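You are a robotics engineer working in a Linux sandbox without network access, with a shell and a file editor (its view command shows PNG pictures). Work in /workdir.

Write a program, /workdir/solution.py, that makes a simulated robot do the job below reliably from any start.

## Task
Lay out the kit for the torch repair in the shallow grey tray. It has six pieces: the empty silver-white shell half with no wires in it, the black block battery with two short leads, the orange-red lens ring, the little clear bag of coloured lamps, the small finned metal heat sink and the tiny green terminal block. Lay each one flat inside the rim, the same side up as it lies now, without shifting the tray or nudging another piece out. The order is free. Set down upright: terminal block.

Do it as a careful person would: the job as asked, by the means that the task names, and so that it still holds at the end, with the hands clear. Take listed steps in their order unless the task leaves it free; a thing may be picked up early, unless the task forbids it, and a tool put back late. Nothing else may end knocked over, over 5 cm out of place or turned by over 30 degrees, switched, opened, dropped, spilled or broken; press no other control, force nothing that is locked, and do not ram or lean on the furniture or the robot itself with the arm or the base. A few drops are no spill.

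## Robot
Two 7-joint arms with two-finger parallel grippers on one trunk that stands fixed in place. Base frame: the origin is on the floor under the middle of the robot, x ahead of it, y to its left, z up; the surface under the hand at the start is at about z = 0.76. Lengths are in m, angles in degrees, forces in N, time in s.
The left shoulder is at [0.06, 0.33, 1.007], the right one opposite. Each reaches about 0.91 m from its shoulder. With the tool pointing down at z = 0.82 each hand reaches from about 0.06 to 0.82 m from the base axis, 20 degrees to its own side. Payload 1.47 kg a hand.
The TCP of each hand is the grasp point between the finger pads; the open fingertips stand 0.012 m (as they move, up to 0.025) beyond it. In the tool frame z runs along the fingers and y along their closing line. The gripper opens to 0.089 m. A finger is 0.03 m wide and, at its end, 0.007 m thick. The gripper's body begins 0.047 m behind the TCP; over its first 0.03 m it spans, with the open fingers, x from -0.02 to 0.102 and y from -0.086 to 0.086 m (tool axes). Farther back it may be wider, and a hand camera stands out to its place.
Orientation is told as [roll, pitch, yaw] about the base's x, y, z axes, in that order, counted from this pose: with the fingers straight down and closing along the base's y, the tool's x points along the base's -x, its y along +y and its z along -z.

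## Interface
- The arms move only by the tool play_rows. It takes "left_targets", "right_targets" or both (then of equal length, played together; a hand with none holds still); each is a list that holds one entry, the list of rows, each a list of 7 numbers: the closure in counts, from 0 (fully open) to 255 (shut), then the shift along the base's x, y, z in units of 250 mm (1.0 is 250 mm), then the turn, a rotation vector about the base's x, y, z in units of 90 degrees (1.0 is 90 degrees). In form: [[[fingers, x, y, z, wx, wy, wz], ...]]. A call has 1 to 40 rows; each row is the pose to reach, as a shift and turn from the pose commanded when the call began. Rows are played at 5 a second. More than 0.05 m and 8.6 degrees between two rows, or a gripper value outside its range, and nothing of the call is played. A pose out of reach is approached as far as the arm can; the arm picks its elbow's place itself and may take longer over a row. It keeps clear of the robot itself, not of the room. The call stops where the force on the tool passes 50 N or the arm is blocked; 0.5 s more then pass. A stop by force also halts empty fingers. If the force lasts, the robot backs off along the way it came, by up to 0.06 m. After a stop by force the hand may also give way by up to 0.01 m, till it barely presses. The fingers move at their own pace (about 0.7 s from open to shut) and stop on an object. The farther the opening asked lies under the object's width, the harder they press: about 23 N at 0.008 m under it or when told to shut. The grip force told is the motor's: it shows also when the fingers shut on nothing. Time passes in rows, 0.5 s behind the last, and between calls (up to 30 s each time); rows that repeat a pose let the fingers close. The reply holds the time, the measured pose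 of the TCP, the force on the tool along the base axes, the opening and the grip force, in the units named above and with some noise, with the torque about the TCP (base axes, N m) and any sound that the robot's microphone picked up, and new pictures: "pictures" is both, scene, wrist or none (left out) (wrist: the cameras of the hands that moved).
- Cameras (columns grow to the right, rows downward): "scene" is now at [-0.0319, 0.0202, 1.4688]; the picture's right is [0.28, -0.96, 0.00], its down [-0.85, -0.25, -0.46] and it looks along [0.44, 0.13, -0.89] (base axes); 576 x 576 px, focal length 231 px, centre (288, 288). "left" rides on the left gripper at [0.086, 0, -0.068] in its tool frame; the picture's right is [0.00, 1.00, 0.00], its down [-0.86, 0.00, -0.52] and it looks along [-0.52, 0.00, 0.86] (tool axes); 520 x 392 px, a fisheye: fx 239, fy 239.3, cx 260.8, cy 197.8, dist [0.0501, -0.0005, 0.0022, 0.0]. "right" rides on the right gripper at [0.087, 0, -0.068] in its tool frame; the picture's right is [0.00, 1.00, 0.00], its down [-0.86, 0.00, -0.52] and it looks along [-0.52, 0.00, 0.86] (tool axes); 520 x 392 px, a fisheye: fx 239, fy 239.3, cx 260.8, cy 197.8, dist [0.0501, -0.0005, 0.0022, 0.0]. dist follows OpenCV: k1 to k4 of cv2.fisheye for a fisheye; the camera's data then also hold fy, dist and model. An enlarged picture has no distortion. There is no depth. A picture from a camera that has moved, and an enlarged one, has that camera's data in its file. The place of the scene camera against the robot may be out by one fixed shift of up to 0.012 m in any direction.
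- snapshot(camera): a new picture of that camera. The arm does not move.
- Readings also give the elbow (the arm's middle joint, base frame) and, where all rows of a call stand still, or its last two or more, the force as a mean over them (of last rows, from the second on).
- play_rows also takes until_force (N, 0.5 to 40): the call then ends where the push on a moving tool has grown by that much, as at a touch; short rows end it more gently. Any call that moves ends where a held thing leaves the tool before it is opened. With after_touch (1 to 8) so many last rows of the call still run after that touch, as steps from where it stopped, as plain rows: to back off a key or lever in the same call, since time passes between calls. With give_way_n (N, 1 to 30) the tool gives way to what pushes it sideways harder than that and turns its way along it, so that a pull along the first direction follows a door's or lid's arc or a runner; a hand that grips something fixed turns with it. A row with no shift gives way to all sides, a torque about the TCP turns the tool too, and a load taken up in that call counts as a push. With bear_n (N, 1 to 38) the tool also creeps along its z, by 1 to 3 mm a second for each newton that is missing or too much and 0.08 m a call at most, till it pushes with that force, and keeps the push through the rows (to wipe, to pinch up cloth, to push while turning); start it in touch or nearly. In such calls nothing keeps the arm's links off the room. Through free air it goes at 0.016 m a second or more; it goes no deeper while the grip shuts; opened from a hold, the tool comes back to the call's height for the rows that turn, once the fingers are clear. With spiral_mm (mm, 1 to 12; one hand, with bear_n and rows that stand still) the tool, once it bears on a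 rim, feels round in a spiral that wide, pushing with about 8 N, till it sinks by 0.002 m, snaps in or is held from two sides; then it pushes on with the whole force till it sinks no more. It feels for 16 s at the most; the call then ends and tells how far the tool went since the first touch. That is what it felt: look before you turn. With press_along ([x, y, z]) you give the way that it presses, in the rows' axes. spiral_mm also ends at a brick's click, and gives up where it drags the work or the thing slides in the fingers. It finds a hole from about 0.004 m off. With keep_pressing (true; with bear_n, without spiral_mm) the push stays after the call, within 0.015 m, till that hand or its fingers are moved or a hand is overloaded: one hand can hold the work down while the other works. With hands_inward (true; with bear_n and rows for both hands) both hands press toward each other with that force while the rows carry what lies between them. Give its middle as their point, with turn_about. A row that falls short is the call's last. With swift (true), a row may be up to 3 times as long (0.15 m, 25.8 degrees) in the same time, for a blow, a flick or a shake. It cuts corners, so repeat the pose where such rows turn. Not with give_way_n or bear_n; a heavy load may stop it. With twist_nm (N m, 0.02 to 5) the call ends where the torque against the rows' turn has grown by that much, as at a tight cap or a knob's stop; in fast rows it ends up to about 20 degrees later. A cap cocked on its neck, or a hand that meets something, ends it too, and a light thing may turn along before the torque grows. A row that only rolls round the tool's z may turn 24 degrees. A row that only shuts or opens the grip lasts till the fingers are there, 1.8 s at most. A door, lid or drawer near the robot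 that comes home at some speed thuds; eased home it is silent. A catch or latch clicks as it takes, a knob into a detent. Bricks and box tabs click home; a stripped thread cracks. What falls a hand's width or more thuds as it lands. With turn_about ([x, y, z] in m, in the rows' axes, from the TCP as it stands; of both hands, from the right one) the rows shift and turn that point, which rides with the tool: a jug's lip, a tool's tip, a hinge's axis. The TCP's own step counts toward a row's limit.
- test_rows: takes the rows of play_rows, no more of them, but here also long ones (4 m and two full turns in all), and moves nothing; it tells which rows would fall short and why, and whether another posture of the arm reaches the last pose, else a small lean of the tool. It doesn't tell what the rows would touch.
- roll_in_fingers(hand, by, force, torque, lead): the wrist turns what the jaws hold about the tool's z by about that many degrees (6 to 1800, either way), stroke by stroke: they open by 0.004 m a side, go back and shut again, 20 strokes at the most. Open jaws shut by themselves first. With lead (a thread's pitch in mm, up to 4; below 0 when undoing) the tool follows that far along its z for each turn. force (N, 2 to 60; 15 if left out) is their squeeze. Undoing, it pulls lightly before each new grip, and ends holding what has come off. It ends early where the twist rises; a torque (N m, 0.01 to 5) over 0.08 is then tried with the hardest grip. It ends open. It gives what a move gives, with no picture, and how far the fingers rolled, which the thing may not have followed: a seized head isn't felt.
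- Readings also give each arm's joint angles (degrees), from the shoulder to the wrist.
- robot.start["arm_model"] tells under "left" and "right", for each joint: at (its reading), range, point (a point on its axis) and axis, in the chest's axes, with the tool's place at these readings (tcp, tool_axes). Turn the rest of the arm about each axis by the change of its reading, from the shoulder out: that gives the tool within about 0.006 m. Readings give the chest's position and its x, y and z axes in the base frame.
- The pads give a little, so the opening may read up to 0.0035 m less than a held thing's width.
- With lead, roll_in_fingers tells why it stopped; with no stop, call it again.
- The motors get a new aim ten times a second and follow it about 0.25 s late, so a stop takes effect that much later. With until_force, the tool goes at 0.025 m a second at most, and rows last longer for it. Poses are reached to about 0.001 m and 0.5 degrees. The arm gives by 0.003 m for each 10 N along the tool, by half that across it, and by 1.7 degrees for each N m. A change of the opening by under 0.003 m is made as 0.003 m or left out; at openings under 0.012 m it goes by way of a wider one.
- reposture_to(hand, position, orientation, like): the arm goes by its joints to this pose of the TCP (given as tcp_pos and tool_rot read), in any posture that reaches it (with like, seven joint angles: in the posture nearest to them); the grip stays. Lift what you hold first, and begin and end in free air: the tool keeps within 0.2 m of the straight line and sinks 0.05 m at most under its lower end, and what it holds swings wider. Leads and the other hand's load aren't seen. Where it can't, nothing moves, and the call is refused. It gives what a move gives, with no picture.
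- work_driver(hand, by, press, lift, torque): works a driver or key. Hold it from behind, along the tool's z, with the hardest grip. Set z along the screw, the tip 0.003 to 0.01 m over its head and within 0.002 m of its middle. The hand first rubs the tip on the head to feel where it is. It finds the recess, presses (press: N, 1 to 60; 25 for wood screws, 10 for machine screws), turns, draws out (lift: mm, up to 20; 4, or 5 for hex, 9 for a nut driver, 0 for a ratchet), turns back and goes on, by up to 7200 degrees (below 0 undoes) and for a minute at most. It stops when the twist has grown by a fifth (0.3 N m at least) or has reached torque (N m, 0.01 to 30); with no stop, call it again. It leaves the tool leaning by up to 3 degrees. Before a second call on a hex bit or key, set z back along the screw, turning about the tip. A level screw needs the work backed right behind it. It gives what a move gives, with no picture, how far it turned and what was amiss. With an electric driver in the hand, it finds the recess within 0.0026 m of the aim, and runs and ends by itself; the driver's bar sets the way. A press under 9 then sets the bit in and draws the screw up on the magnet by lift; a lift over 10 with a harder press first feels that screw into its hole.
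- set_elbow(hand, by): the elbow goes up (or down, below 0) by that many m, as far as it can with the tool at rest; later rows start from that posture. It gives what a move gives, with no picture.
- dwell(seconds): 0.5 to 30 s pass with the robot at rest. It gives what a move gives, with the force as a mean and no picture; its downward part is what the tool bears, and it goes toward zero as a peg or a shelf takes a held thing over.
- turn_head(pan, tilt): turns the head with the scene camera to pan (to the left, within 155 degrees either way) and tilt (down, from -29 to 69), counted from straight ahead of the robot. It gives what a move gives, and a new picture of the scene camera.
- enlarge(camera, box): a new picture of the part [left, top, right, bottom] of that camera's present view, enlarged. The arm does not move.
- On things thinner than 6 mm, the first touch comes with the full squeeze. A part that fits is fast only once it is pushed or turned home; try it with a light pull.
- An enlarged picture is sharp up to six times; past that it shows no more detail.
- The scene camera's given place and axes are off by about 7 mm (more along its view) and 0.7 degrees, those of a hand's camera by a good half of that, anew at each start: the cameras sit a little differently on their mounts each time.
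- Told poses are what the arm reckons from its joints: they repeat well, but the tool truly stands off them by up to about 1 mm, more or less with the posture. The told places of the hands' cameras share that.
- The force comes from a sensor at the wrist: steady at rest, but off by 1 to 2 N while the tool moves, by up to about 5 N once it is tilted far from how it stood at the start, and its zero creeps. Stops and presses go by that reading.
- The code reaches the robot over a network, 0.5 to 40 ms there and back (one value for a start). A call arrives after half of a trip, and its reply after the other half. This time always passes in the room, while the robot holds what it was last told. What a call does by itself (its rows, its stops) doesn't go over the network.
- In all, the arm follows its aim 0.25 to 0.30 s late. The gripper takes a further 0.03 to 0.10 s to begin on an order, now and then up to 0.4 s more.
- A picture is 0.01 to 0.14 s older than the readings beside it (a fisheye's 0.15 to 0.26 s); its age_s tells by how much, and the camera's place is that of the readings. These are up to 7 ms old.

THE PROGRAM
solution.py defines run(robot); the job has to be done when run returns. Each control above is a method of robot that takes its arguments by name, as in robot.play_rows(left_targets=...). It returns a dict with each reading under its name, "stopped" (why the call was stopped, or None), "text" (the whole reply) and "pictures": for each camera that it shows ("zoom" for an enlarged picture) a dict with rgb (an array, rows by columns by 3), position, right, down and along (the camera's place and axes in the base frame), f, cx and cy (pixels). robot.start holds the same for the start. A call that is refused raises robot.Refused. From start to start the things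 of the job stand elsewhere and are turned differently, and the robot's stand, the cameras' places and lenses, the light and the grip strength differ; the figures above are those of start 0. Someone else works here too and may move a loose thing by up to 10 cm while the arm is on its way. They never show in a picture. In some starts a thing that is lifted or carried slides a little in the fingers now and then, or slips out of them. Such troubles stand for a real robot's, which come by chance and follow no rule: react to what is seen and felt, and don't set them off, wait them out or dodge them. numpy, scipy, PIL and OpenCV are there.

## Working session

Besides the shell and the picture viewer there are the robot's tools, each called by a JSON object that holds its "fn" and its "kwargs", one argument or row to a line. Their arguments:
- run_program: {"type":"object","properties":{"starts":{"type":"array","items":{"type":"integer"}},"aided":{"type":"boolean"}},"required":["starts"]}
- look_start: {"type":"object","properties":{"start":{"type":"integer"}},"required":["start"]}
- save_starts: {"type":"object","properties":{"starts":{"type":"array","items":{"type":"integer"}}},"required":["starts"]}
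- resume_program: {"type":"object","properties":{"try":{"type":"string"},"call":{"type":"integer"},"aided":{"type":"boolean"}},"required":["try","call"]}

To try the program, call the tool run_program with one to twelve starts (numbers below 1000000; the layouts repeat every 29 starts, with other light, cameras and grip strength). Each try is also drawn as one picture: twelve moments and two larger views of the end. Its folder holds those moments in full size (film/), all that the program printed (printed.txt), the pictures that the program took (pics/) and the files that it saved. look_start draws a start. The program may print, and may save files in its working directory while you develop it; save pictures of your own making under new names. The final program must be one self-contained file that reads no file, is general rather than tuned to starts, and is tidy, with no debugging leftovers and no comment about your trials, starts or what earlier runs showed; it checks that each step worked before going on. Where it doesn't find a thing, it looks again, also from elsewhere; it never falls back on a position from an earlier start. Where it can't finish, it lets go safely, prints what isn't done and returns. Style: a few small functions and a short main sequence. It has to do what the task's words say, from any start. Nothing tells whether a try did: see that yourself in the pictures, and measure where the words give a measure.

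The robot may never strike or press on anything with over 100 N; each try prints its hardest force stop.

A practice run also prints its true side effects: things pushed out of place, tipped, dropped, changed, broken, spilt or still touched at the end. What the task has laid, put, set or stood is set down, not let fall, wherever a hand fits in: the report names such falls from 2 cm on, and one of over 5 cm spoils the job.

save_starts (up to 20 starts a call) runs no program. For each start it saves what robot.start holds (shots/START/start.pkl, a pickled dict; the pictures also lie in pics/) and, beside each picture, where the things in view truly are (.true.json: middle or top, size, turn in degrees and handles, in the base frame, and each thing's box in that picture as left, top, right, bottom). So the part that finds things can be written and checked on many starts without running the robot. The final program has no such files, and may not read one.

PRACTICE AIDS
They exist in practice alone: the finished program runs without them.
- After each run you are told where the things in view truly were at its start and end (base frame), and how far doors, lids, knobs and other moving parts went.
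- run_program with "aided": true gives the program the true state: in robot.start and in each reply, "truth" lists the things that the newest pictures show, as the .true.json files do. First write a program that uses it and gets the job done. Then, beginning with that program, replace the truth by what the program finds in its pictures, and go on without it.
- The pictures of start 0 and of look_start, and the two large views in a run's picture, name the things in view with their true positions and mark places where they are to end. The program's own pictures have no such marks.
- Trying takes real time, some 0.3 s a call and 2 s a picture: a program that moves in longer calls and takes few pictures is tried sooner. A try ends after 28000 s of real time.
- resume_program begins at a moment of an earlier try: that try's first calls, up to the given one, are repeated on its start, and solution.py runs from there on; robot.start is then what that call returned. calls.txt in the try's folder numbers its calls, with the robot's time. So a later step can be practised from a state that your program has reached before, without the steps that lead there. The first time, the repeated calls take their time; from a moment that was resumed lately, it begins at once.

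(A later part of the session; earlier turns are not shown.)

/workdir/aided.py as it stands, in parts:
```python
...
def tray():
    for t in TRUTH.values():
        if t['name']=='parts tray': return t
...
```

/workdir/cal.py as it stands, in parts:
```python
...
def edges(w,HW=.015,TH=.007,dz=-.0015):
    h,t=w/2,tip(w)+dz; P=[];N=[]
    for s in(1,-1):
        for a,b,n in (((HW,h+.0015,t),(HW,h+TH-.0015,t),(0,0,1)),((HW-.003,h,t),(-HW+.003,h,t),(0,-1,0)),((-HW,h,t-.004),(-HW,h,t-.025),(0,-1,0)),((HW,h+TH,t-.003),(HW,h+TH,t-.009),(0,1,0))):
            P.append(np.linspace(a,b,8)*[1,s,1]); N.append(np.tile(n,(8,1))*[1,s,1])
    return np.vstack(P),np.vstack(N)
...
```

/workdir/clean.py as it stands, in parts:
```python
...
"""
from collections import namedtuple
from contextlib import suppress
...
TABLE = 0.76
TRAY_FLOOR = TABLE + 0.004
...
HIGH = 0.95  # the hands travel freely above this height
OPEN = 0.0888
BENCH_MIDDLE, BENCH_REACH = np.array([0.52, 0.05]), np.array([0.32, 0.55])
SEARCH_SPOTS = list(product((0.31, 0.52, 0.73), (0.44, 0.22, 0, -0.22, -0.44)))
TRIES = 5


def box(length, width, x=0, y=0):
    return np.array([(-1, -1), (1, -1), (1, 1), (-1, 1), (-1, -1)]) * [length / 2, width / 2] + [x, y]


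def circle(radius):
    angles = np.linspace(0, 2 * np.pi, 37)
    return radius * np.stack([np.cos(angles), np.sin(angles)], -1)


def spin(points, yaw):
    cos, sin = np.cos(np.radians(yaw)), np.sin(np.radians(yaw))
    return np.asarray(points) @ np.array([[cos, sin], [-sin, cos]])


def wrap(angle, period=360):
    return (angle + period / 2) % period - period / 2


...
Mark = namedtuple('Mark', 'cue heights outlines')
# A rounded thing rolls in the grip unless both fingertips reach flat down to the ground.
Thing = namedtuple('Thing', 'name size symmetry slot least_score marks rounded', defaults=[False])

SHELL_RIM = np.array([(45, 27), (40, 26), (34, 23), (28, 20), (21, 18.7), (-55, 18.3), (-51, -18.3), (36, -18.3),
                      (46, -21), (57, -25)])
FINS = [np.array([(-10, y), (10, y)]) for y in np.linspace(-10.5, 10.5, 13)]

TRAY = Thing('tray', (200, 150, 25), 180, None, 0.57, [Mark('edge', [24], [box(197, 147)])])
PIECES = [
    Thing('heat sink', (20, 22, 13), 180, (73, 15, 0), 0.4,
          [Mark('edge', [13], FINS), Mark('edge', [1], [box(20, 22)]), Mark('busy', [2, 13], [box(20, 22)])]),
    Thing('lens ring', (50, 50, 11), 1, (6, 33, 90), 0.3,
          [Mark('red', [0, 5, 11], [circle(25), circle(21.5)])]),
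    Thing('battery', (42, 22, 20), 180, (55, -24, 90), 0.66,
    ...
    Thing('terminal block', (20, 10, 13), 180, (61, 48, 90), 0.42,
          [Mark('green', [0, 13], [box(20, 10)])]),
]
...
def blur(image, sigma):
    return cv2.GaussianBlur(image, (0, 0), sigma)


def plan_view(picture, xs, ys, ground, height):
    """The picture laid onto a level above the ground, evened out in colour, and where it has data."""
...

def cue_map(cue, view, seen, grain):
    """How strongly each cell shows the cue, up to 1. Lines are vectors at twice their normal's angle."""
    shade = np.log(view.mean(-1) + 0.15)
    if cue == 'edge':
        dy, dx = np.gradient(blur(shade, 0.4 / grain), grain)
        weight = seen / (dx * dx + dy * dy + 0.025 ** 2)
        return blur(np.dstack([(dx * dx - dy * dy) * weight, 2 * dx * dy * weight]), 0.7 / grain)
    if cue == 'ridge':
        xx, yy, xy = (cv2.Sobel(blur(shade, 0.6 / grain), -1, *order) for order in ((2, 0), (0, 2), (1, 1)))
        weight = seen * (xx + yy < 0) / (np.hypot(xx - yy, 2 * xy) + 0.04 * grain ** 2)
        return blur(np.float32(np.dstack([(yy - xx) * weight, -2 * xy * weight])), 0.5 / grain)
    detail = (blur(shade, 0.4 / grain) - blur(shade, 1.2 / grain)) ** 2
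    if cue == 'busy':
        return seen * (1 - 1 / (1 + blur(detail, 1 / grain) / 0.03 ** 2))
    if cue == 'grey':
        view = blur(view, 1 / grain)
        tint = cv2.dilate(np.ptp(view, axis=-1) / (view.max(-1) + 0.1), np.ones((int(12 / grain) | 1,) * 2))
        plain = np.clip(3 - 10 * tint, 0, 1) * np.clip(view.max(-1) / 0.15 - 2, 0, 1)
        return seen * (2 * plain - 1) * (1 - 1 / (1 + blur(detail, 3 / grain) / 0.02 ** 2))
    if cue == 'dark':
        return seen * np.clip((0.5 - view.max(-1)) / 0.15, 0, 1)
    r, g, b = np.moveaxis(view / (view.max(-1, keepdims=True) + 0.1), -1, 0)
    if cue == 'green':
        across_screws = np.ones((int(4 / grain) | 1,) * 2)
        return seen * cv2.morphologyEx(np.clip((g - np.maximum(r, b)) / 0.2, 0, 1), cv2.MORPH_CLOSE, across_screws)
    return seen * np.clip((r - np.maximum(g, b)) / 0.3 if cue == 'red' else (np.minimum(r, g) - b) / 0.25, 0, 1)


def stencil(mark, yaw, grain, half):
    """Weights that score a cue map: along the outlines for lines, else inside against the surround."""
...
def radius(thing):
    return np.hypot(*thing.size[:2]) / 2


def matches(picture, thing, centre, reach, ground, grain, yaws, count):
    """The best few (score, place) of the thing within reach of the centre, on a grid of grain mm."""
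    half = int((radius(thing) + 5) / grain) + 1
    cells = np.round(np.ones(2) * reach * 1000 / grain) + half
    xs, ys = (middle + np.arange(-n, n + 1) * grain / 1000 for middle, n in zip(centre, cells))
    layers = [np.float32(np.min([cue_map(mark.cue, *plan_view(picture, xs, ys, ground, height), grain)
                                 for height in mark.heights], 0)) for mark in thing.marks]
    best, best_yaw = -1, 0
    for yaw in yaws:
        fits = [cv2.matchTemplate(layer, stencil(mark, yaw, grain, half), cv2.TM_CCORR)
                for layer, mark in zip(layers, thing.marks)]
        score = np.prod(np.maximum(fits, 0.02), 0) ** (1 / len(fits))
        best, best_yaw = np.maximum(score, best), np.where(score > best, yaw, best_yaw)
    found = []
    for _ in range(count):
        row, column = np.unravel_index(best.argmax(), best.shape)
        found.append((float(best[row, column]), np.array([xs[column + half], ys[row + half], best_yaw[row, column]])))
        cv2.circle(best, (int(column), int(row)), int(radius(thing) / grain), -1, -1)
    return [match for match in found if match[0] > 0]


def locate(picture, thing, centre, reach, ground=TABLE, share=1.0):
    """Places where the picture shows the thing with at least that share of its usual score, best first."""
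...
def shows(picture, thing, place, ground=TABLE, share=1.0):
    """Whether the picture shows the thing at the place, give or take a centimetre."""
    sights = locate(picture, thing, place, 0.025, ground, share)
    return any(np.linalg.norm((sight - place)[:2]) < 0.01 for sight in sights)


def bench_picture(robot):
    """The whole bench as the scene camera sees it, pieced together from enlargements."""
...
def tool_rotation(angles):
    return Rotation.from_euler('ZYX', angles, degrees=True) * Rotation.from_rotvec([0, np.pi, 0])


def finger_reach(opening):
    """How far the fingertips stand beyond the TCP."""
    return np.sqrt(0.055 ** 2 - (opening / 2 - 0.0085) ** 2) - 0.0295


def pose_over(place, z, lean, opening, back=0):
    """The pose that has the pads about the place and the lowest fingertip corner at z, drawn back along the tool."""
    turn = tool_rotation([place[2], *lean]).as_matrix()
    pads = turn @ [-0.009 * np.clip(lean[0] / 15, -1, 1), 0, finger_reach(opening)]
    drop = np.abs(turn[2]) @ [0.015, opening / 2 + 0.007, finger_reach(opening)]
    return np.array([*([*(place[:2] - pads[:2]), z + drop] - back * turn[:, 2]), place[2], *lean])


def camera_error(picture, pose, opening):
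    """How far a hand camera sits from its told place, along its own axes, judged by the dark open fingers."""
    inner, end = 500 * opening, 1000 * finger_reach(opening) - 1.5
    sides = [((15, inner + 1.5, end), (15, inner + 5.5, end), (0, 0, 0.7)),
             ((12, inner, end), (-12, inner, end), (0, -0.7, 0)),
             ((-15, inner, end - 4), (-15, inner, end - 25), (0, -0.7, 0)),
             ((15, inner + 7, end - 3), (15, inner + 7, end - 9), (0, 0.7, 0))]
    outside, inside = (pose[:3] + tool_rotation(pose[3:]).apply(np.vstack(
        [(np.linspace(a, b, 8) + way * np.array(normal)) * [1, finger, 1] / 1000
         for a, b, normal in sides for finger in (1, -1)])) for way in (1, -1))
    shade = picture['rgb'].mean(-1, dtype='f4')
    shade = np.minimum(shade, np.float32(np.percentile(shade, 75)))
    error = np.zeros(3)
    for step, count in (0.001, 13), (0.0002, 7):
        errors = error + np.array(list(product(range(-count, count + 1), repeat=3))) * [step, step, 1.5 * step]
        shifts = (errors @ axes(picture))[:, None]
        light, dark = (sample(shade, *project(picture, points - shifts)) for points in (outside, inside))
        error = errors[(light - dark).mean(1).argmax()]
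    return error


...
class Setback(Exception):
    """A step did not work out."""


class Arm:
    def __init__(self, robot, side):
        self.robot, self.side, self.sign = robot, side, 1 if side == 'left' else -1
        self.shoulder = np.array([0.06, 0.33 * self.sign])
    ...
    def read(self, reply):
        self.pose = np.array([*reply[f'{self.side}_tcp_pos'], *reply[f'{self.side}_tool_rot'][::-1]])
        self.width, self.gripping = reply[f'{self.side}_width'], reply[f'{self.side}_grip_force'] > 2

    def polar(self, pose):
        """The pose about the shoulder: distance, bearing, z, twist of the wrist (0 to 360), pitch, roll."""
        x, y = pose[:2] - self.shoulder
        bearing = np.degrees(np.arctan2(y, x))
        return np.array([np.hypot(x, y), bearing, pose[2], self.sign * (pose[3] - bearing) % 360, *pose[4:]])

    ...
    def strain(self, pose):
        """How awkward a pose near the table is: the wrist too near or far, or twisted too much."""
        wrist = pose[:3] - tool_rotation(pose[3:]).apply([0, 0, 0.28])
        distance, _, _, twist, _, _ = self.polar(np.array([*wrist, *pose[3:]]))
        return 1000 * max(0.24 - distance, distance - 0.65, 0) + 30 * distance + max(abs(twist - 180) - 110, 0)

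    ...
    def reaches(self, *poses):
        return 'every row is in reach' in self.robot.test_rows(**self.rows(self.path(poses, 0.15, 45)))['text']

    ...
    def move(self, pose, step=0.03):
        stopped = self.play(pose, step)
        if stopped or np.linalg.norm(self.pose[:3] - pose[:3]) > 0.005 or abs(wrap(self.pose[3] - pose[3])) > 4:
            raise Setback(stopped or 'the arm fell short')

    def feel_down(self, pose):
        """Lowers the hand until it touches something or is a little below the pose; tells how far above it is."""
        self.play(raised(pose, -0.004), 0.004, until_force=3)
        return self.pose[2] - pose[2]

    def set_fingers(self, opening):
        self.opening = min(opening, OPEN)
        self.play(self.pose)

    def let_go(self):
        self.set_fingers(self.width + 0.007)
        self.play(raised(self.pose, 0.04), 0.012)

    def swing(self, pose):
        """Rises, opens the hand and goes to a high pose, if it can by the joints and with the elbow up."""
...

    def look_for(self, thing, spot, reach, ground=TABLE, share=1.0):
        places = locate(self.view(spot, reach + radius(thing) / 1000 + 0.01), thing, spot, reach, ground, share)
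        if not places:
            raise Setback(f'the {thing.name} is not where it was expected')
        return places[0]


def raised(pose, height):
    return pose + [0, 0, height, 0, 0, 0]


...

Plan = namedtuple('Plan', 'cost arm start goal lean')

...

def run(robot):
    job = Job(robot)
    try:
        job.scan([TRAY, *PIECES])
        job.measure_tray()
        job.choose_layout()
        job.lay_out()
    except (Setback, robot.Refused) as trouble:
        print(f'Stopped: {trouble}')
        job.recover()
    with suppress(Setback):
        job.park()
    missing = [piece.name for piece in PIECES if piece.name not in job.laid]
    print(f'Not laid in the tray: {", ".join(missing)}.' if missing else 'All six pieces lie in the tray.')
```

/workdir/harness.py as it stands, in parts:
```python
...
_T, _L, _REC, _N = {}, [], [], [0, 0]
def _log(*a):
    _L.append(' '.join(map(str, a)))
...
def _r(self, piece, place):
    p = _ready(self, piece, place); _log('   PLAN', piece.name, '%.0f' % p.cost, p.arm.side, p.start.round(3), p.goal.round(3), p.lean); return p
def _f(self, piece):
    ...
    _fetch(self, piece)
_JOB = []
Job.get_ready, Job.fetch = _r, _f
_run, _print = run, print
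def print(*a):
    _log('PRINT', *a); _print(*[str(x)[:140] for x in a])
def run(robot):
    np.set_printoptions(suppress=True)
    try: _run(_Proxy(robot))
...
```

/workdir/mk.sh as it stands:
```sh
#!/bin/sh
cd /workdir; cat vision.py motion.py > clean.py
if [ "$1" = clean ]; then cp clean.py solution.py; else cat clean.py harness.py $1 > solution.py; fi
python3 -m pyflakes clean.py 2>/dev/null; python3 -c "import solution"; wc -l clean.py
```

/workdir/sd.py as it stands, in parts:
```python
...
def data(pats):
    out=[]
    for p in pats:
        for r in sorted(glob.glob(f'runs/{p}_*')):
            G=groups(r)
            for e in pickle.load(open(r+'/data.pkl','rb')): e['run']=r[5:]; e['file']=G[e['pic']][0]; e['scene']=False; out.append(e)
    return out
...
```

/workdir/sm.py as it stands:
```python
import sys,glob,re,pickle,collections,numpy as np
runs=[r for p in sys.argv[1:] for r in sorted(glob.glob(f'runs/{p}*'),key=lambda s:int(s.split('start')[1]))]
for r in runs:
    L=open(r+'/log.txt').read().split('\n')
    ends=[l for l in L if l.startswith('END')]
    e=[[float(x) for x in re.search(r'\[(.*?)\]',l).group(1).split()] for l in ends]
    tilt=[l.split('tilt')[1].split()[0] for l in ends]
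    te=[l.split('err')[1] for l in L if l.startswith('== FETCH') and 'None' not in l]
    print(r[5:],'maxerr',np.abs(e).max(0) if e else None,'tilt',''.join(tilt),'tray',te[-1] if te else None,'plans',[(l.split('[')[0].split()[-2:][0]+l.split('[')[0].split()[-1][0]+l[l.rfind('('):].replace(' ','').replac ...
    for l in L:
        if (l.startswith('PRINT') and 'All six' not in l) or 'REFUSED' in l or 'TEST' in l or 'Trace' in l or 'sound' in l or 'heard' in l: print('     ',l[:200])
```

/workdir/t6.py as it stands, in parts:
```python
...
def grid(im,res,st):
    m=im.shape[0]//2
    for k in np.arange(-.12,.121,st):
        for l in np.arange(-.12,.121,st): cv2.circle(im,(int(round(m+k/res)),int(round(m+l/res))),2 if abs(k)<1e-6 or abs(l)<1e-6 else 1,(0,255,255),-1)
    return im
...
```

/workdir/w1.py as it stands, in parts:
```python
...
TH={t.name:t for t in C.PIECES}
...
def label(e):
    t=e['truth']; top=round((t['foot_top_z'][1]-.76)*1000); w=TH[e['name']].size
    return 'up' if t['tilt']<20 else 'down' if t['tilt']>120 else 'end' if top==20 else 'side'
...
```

```bash
cd /workdir && cp vision.py vision_v1.py && cp motion.py motion_v1.py && cp harness.py harness_v1.py && python3 - <<'EOF'
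s=open('vision.py').read()
def rep(a,b):
    global s
    assert s.count(a)==1,(a,s.count(a)); s=s.replace(a,b)
rep("from collections import namedtuple","from collections import Counter, namedtuple")
rep("TRIES = 5\n","""SIDES = 180, 60, 300  # twists of the wrist that show a thing from all round
OTHER_GRIPS = (90, 0), (0, 0.01), (0, -0.01), (90, 0.01), (90, -0.01)  # turn and shift, for a hemmed-in piece
TRIES = 12
""")
rep('''def circle(radius):
    angles = np.linspace(0, 2 * np.pi, 37)
    return radius * np.stack([np.cos(angles), np.sin(angles)], -1)''','''def circle(radius, x=0):
    angles = np.linspace(0, 2 * np.pi, 25)
    return np.stack([x + radius * np.cos(angles), radius * np.sin(angles)], -1)''')
rep('''# A rounded thing rolls in the grip unless both fingertips reach flat down to the ground.
Thing = namedtuple('Thing', 'name size symmetry slot least_score marks rounded', defaults=[False])
''','''# A block can tip over; the outlines on its faces, listed by (axis, side), tell how it lies.
Block = namedtuple('Block', 'least_fit faces')
# A rounded thing rolls in the grip unless both fingertips reach flat down to the ground.
Thing = namedtuple('Thing', 'name size symmetry slot least_score marks block rounded', defaults=[None, False])
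''')
rep('''10.5, 13)]
''','''10.5, 13)]
COMB = [np.array([(y, -4.2), (y, 6.5)]) for y in np.linspace(-10.5, 10.5, 13)] + [np.array([(-11, -4.2), (11, -4.2)])]
SCREWS = [circle(1.7, x) for x in (-7.5, -2.5, 2.5, 7.5)]
WIRE_HOLES = [box(3.2, 4, x, -3.2) for x in (-7.5, -2.5, 2.5, 7.5)]
# Upright, tipped with the top toward -x, and upside down.
STANCES = [Rotation.from_euler('zy', angles, degrees=True).as_matrix()
           for angles in ((0, 0), (0, -90), (90, -90), (180, -90), (270, -90), (90, 180))]
''')
rep("Mark('busy', [2, 13], [box(20, 22)])]),","Mark('busy', [2, 13], [box(20, 22)])],\n          Block(0.44, {(2, 1): FINS, (0, 1): COMB, (0, -1): COMB})),")
rep("[box(20, 10)])]),","[box(20, 10)])], Block(0.32, {(2, 1): SCREWS, (1, 1): WIRE_HOLES})),")
a=s.index("def cue_map("); b=s.index("    if cue == 'ridge':")
s=s[:a]+'''def edges(brightness, seen, grain, softness, faintest):
    """Edges as vectors at twice their normal's angle, up to 1 long."""
    dy, dx = np.gradient(blur(np.log(brightness + 0.15), softness / grain), grain)
    weight = seen / (dx * dx + dy * dy + faintest ** 2)
    return np.float32(np.dstack([(dx * dx - dy * dy) * weight, 2 * dx * dy * weight]))


def cue_map(cue, view, seen, grain):
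    """How strongly each cell shows the cue, up to 1."""
    if cue == 'edge':
        return blur(edges(view.mean(-1), seen, grain, 0.4, 0.025), 0.7 / grain)
    shade = np.log(view.mean(-1) + 0.15)
'''+s[b:]
rep('''    cells = np.round(np.ones(2) * reach * 1000 / grain) + half
    xs, ys = (middle + np.arange(-n, n + 1) * grain / 1000 for middle, n in zip(centre, cells))
''','''    xs, ys = grid(centre, reach, grain, half)
''')
rep('''def matches(''','''def grid(centre, reach, grain, margin):
    """The x and y of cells, grain mm wide, that lie within reach of the centre or in a margin of so many more."""
    cells = np.round(np.ones(2) * reach * 1000 / grain) + margin
    return [middle + np.arange(-n, n + 1) * grain / 1000 for middle, n in zip(centre, cells)]


def matches(''')
s+='''

def wireframe(piece, turn, eye):
    """The visible outlines of a turned block, cast from the eye onto the level of the block's middle."""
    for axis, side in product(range(3), (1, -1)):
        if side * (eye @ turn)[axis] > piece.size[axis] / 2:
            for outline in box(*np.delete(piece.size, axis)), *piece.block.faces.get((axis, side), []):
                points = np.insert(outline, axis, side * piece.size[axis] / 2, 1) @ turn.T
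                yield eye[:2] + (points - eye)[:, :2] * eye[2] / (eye[2] - points[:, 2:])


def stance_fits(picture, piece, stance, spot, ground):
    """For yaws all round, the best (fit, x, y, yaw) of a block in that stance near the spot."""
    grain, half, middle = 0.5, 52, np.abs(stance[2]) @ piece.size / 2
    xs, ys = grid(spot, 0.015, grain, half)
    view, seen = plan_view(picture, xs, ys, ground, middle)
    layer = edges(view.min(-1), seen, grain, 0.3, 0.1)
    eye = 1000 * (picture['position'] - [*spot[:2], ground]) - [0, 0, middle]
    for yaw in range(0, 360, 6):
        turn = Rotation.from_euler('z', yaw, degrees=True).as_matrix() @ stance
        lines = stencil(Mark('edge', [middle], wireframe(piece, turn, eye)), 0, grain, half)
        _, fit, _, (column, row) = cv2.minMaxLoc(cv2.matchTemplate(layer, lines, cv2.TM_CCORR))
        yield fit * np.sqrt(lines.any(-1).sum() / 500), xs[column + half], ys[row + half], yaw


def how_it_lies(pictures, piece, spot, ground):
    """The (fit, block as it lies, place) that best explain the pictures. A tipped block has no marks."""
    fits = np.mean([[list(stance_fits(picture, piece, stance, spot, ground)) for stance in STANCES]
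                    for picture in pictures], 0)
    stance, yaw = np.unravel_index(fits[..., 0].argmax(), fits.shape[:2])
    tipped = piece._replace(size=tuple(np.abs(STANCES[stance]) @ piece.size), marks=[])
    return fits[stance, yaw, 0], tipped if stance else piece, fits[stance, yaw, 1:]
'''
open('vision.py','w').write(s)

s=open('motion.py').read()
a=s.index("def pose_over("); b=s.index("def camera_error")
s=s[:a]+'''# Where a thing is taken or set down, how the hand leans, and how far off their middle the pads hold it.
Grip = namedtuple('Grip', 'place pitch roll shift', defaults=[0, 0, 0])


def pose_over(grip, z, opening, back=0):
    """The pose that has the pads about the place and the lowest fingertip corner at z, drawn back along the tool."""
    angles = grip.place[2], grip.pitch, grip.roll
    turn = tool_rotation(angles).as_matrix()
    pads = turn @ [-grip.shift, 0, finger_reach(opening)]
    drop = np.abs(turn[2]) @ [0.015, opening / 2 + 0.007, finger_reach(opening)]
    return np.array([*([*(grip.place[:2] - pads[:2]), z + drop] - back * turn[:, 2]), *angles])


'''+s[b:]
rep('''    """A step did not work out."""
''','''    """A step did not work out."""


class HemmedIn(Setback):
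    """Something keeps the fingers from getting down beside a piece."""
''')
rep('''    def look_for(self, thing, spot, reach, ground=TABLE, share=1.0):
        places = locate(self.view(spot, reach + radius(thing) / 1000 + 0.01), thing, spot, reach, ground, share)
''','''    def sight(self, thing, spot, reach, ground=TABLE, share=1.0):
        return locate(self.view(spot, reach + radius(thing) / 1000 + 0.01), thing, spot, reach, ground, share)

    def look_for(self, thing, spot, reach, ground=TABLE, share=1.0):
        places = self.sight(thing, spot, reach, ground, share)
''')
a=s.index("Plan = namedtuple"); b=s.index("def run(robot)")
s=s[:a]+'''Plan = namedtuple('Plan', 'cost arm piece pick put')


def offset(place, origin, thing):
    """From the origin to the place, turning no farther than the thing's grasp needs."""
    return np.array([*(place[:2] - origin[:2]), wrap(place[2] - origin[2], min(thing.symmetry, 180))])


def turned(place, step):
    return [place + [0, 0, turn] for turn in range(0, 360, step)]


def slot(piece, tray):
    return tray + [*spin(piece.slot[:2], tray[2]) / 1000, piece.slot[2]]


def plans(arms, piece, starts, goals, shift=None, tip=0):
    """Ways to take the piece from a start to a goal, pitching it over by the tip, easiest first."""
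    width, found = piece.size[1] / 1000, []
    rolls = [roll for roll in (0, -6, 6, -12, 12) if np.radians(abs(roll)) * (width + 0.007) < 0.005]
    for arm, start, goal, pitch, roll in product(arms, starts, goals, range(-15, min(35, 70 - tip), 5), rolls):
        pick = Grip(start, pitch, roll, np.clip(0.0006 * pitch, -0.009, 0.009) if shift is None else shift)
        put = Grip(goal, pitch + tip, 0, pick.shift)
        first, last = pose_over(pick, TABLE, width), pose_over(put, TABLE, width)
        twist = abs(arm.polar(first)[3] - arm.polar(last)[3])
        leaning = (abs(pitch) / 2 + 1.5 * abs(roll)) * (12 if piece.rounded else 1)
        found.append(Plan(arm.strain(first) + arm.strain(last) + twist / 20 + leaning, arm, piece, pick, put))
    return sorted(found, key=lambda plan: plan.cost)


def plans_to_lay(arms, piece, place, tray):
    return plans(arms, piece, turned(place, 180 if piece.symmetry >= 180 else 15), turned(slot(piece, tray), 180))


def check_grip(arm, piece):
    if not arm.gripping or abs(arm.width - piece.size[1] / 1000) > 0.006:
        raise Setback(f'the {piece.name} is not in the fingers')


def grasp(arm, piece, pick, ground):
    _, width, height = np.array(piece.size) / 1000
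    arm.set_fingers(width + 0.014)
    arm.feel_down(pose_over(pick, ground + height + 0.012, arm.opening))
    if piece.marks:
        arm.look_for(piece, pick.place, 0.008, ground, share=0.7)
    gap = arm.feel_down(pose_over(pick, ground, arm.opening))
    if gap > 0.004:
        raise HemmedIn(f'the fingers do not get down beside the {piece.name}')
    arm.move(pose_over(pick, ground + gap + 0.0005, width))
    arm.set_fingers(width - 0.008)
    check_grip(arm, piece)


def carry(arm, piece, pick, put, ground):
    """Takes the held piece low over the bench and lowers it; tells whether it came down to the ground."""
    width = piece.size[1] / 1000
    z = TABLE + (0.048 if max(pick.place[0], put.place[0]) > 0.5 or piece.size[0] > 100 else 0.04)
    for grip, step in (pick, 0.012), (put, 0.025):
        arm.move(pose_over(grip, z, width), step)
        check_grip(arm, piece)
    gap = arm.feel_down(pose_over(put, ground, width))
    check_grip(arm, piece)
    return gap < 0.011


class Job:
    """Keeps track of the tray, of where the pieces were first and last seen, and of how each has fared."""

    def __init__(self, robot):
        self.robot, self.arms = robot, [Arm(robot, 'left'), Arm(robot, 'right')]
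        self.tray, self.homes, self.hints, self.tries = None, {}, {}, Counter()
        self.touched, self.hemmed_in, self.laid = set(), set(), set()

    def park(self, but=None):
        for arm in self.arms:
            if arm is not but:
                arm.park()

    def scan(self, things):
        self.park()
        picture = bench_picture(self.robot)
        for thing in things:
            self.hints[thing.name] = locate(picture, thing, BENCH_MIDDLE, BENCH_REACH, share=0.9)

    def overlook(self, spot, twist):
        """Brings a hand high over the spot, leaning where that is far, and returns its arm."""
        arm = min(self.arms, key=lambda arm: np.linalg.norm(spot[:2] - arm.shoulder) + 0.2 * arm.parked)
        distance, bearing, *_ = arm.polar(np.array([*spot[:2], 0, 0]))
        pitch, roll = spin([-np.clip(150 * (distance - 0.55), 0, 35), 0], -arm.sign * twist) * [1, -1]
        self.park(but=arm)
        arm.swing(pose_over(Grip([*spot[:2], bearing + arm.sign * twist], pitch, roll), TABLE, OPEN, back=0.18))
        return arm

    def spots(self, thing):
        yield from self.hints[thing.name]
        self.scan([thing])
        yield from self.hints[thing.name]
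        yield from np.array(SEARCH_SPOTS)

    def sightings(self, thing, doubtful=False):
        """Places where a hand's camera sees the thing. If doubtful, the first spot yields faint ones and itself."""
        twist = (180, 180, 120, 240)[self.tries[thing.name] % 4]
        for spot in self.spots(thing):
            with suppress(Setback):
                yield from self.overlook(spot, twist).sight(thing, spot, 0.115, share=0.5 if doubtful else 1)
            if doubtful:
                yield spot
            doubtful = False
        raise Setback(f'the {thing.name} is nowhere to be seen')

    def close_views(self, spot):
        for twist in SIDES:
            with suppress(Setback):
                arm = self.overlook(spot, twist)
                arm.feel_down(pose_over(Grip([*spot[:2], arm.pose[3]]), TABLE + 0.052, OPEN))
                yield arm.view(spot, 0.045)

    def find(self, thing):
        """The thing as it lies, and its place. A block that has been touched may have tipped."""
        doubtful = thing.block and thing.name in self.touched
        for place in self.sightings(thing, doubtful):
            if not doubtful:
                return thing, place
            if pictures := list(self.close_views(place)):
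                fit, lying, place = how_it_lies(pictures, thing, place, self.ground(place))
                if fit > thing.block.least_fit:
                    return lying, place

    def measure_tray(self):
        """Sights the tray from two opposite sides, so that the camera's errors cancel."""
        _, rough = self.find(TRAY)
        rough = rough if self.tray is None else self.tray + offset(rough, self.tray, TRAY)
        sights = [self.overlook(rough, twist).look_for(TRAY, rough, 0.02) for twist in (90, 270)]
        self.tray = rough + np.mean([offset(sight, rough, TRAY) for sight in sights], 0)
        self.hints[TRAY.name] = [self.tray]

    def choose_layout(self):
        """Of the two ways to turn the layout in the tray, takes the one that suits the arms."""
        def cost(tray):
            return sum(plans_to_lay(self.arms, piece, place, tray)[0].cost
                       for piece in PIECES for place in self.hints[piece.name][:1])
        self.tray = min(turned(self.tray, 180), key=cost)

    def ground(self, place):
        return TRAY_FLOOR if all(np.abs(spin(place[:2] - self.tray[:2], -self.tray[2])) < [0.1, 0.075]) else TABLE

    def choices(self, piece, place):
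        """Plans for the piece's next move: out to a cleared place, rolled upright there, or into its slot."""
        cleared = [goal for other in PIECES if other.name in {piece.name, *self.laid}
                   and other.size[0] + 35 > piece.size[0] for goal in turned(self.homes[other.name], 30)]
        if piece.name in self.hemmed_in:
            turn, shift = OTHER_GRIPS[self.tries[piece.name] % len(OTHER_GRIPS)]
            length, width, height = piece.size
            if turn and length < 60:
                piece, place = piece._replace(size=(width, length, height)), place + [0, 0, turn]
            return plans(self.arms, piece, turned(place, 180), cleared, shift)
        if not piece.marks:
            return plans(self.arms, piece, [place], cleared, shift=0.009, tip=60)
        return plans_to_lay(self.arms, piece, place, self.tray)

    def get_ready(self, piece, place):
        """Brings a hand high over the piece, on the easiest plan that the arm can follow to its end."""
        for plan in self.choices(piece, place)[:12]:
            way = (plan.pick, 0), (plan.pick._replace(roll=0), 0.045), (plan.put, 0.045), (plan.put, 0)
            self.park(but=plan.arm)
            with suppress(Setback):
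                plan.arm.swing(pose_over(plan.pick, TABLE, OPEN, back=0.18))
                if plan.arm.reaches(*(pose_over(grip, TABLE + z, plan.piece.size[1] / 1000) for grip, z in way)):
                    return plan
        raise Setback(f'the {piece.name} is out of reach')

    def close_in(self, piece, place):
        """Hovers over the piece until it shows right under the hand, and returns the plan for it."""
        for _ in range(3):
            plan = self.get_ready(piece, place)
            plan.arm.move(pose_over(plan.pick, TABLE + 0.048, OPEN))
            seen = plan.arm.look_for(piece, place, 0.02, self.ground(place), share=0.9) if piece.marks else place
            error, place = offset(seen, place, piece), seen
            if all(np.abs(error) < [0.012, 0.012, 15]):
                return plan._replace(pick=plan.pick._replace(place=plan.pick.place + error))
        raise Setback(f'the {piece.name} shows somewhere else at each look')

    def fetch(self, piece):
        """Makes the piece's next move."""
        lying, place = self.find(piece)
        self.hints[piece.name] = [place]
        self.homes.setdefault(piece.name, place)
        _, arm, lying, pick, put = self.close_in(lying, place)
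        self.touched.add(piece.name)
        grasp(arm, lying, pick, self.ground(pick.place))
        self.hemmed_in.discard(piece.name)
        pick = pick._replace(roll=0)
        try:
            if not carry(arm, lying, pick, put, self.ground(put.place)):
                print(f'Something is in the way of the {piece.name}; putting it back.')
                carry(arm, lying, put, pick, self.ground(pick.place))
            elif self.ground(put.place) == TRAY_FLOOR:
                self.laid.add(piece.name)
        finally:
            self.hints[piece.name].insert(0, arm.fingertips())
        arm.let_go()

    def inspect(self):
        """Checks from above, from up to three sides, that the tray and each laid piece are at their places."""
        unseen = [piece for piece in PIECES if piece.name in self.laid]
        for twist in SIDES:
            picture = self.overlook(self.tray, twist).view(self.tray, 0.15)
            if not shows(picture, TRAY, self.tray):
                self.measure_tray()
                continue
            unseen = [piece for piece in unseen if not shows(picture, piece, slot(piece, self.tray), TRAY_FLOOR, 0.55)]
            if not unseen:
                break
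        for piece in unseen:
            print(f'The {piece.name} is not at its place in the tray.')
            self.laid.remove(piece.name)

    def recover(self):
        """Sets down whatever is still held and draws the hands off."""
        for arm in self.arms:
            if arm.gripping:
                arm.feel_down(raised(arm.pose, TABLE - arm.pose[2]))
            if arm.pose[2] < HIGH - 0.05:
                arm.let_go()

    def lay_out(self):
        while wanted := [piece for piece in PIECES if piece.name not in self.laid and self.tries[piece.name] < TRIES]:
            piece = wanted[0]
            self.tries[piece.name] += 1
            try:
                self.fetch(piece)
                self.inspect()
            except Setback as setback:
                print(f'Setback with the {piece.name}: {setback}')
                if isinstance(setback, HemmedIn):
                    self.hemmed_in.add(piece.name)
                self.recover()


'''+s[b:]
rep('''    def polar(self, pose):''','''    def fingertips(self):
        return (self.pose[:3] + tool_rotation(self.pose[3:]).apply([0, 0, finger_reach(self.width)]))[:2]

    def polar(self, pose):''')
open('motion.py','w').write(s)

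s=open('harness.py').read()
rep("p.arm.side, p.start.round(3), p.goal.round(3), p.lean)","p.arm.side, p.pick.place.round(3), p.put.place.round(3), (p.pick.pitch, p.pick.roll) + ((p.put.pitch, int(p.pick.shift * 1000), int(p.piece.size[1])) if self.ground(p.put.place) == TABLE else ()))")
rep("_JOB = []\n","""_JOB = []
_hil = how_it_lies
def how_it_lies(pictures, piece, spot, ground):
    fit, lying, place = _hil(pictures, piece, spot, ground); t = _T.get(piece.name)
    if t: _log('   LIES', f'pic{_N[1] - 1}', piece.name, len(pictures), 'fit %.2f' % fit, np.round(lying.size), 'up' if lying.marks else 'tipped', 'truth', t['tilt'], t['foot_top_z'], 'spot off', ((spot[:2] - t['centre'][:2]) * 1000).round(), 'err', ((place[:2] - t['centre'][:2]) * 1000).round(), 'yaw', place[2], t['yaw'])
    return fit, lying, place
""")
open('harness.py','w').write(s)
EOF
sed -i "s/ or 'sound' in l/ or 'LIES' in l or 'DROP' in l or 'sound' in l/" sm.py
./mk.sh; awk 'length>120' clean.py; cat > w10.py <<'EOF'
from w1 import data,pic,label,np,Pool,C,TH,wrap
G={}
for e in data(['016','017']):
    if e['kind']=='hover': G.setdefault((e['run'],e['name'],tuple(e['truth']['centre']),e['truth']['tilt'],e['truth']['yaw']),[]).append(e)
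def job(k):
    v=G[k][:3]; rng=np.random.default_rng(int(k[2][0]*1e4)); c=np.array(k[2][:2]); spot=c+C.spin([.01,0],rng.uniform(0,360))
    fit,ly,p=C.how_it_lies([pic(e) for e in v],TH[k[1]],spot,.76)
    return k[1][:4],label(v[0]),round(fit,2),np.round(ly.size).astype(int).tolist(),bool(ly.marks),((p[:2]-c)*1000).round().tolist(),int(wrap(p[2]-v[0]['yaw']))
for r in sorted(Pool().map(job,list(G),1)): print(*r)
EOF
time python3 w10.py
```

```text
692 clean.py
heat down 0.42 [22, 20, 13] False [-2.0, 0.0] -87
heat end 0.54 [13, 22, 20] False [-1.0, -0.0] -3
heat end 0.63 [13, 22, 20] False [-1.0, 2.0] 177
heat end 0.7 [13, 22, 20] False [-1.0, -0.0] 0
heat side 0.54 [13, 20, 22] False [-1.0, 1.0] 90
heat side 0.56 [13, 20, 22] False [-1.0, 1.0] 3
heat side 0.56 [13, 20, 22] False [-0.0, 0.0] -3
heat side 0.59 [13, 20, 22] False [-0.0, 0.0] -96
heat up 0.5 [20, 22, 13] True [-2.0, -8.0] -180
heat up 0.52 [20, 22, 13] True [-0.0, 2.0] -180
heat up 0.53 [20, 22, 13] True [-8.0, 7.0] -178
heat up 0.73 [20, 22, 13] True [-0.0, 0.0] -87
heat up 0.73 [20, 22, 13] True [-0.0, 0.0] -87
heat up 0.74 [20, 22, 13] True [1.0, 0.0] 3
heat up 0.79 [20, 22, 13] True [0.0, 0.0] 3
heat up 0.79 [20, 22, 13] True [1.0, -0.0] 0
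heat up 0.8 [20, 22, 13] True [-1.0, 1.0] -3
heat up 0.82 [20, 22, 13] True [-0.0, 0.0] -179
heat up 0.87 [20, 22, 13] True [1.0, 0.0] 0
term down 0.42 [10, 20, 13] False [0.0, 0.0] 93
term down 0.43 [10, 20, 13] False [-1.0, -1.0] 90
term down 0.5 [10, 20, 13] False [-0.0, 0.0] 90
term end 0.37 [13, 10, 20] False [-1.0, 0.0] -3
term end 0.38 [13, 10, 20] False [1.0, -1.0] -180
term end 0.41 [13, 10, 20] False [-1.0, -0.0] -3
term end 0.42 [13, 10, 20] False [0.0, 1.0] 6
term side 0.43 [13, 20, 10] False [1.0, 1.0] -3
term side 0.45 [13, 20, 10] False [0.0, -0.0] 0
term side 0.49 [13, 20, 10] False [-0.0, -1.0] 0
term side 0.52 [13, 20, 10] False [-1.0, -0.0] 0
term side 0.53 [13, 20, 10] False [0.0, 0.0] 0
term up 0.46 [20, 10, 13] True [-0.0, 0.0] -3
term up 0.47 [20, 10, 13] True [-0.0, -1.0] -179
term up 0.48 [20, 10, 13] True [1.0, 0.0] -180
term up 0.5 [20, 10, 13] True [-1.0, -1.0] 0
term up 0.52 [20, 10, 13] True [-1.0, -0.0] -180
term up 0.54 [20, 10, 13] True [-1.0, 0.0] 1
term up 0.54 [20, 10, 13] True [1.0, 1.0] 0
real	1m2.503s
user	2m3.678s
sys	0m0.133s
```

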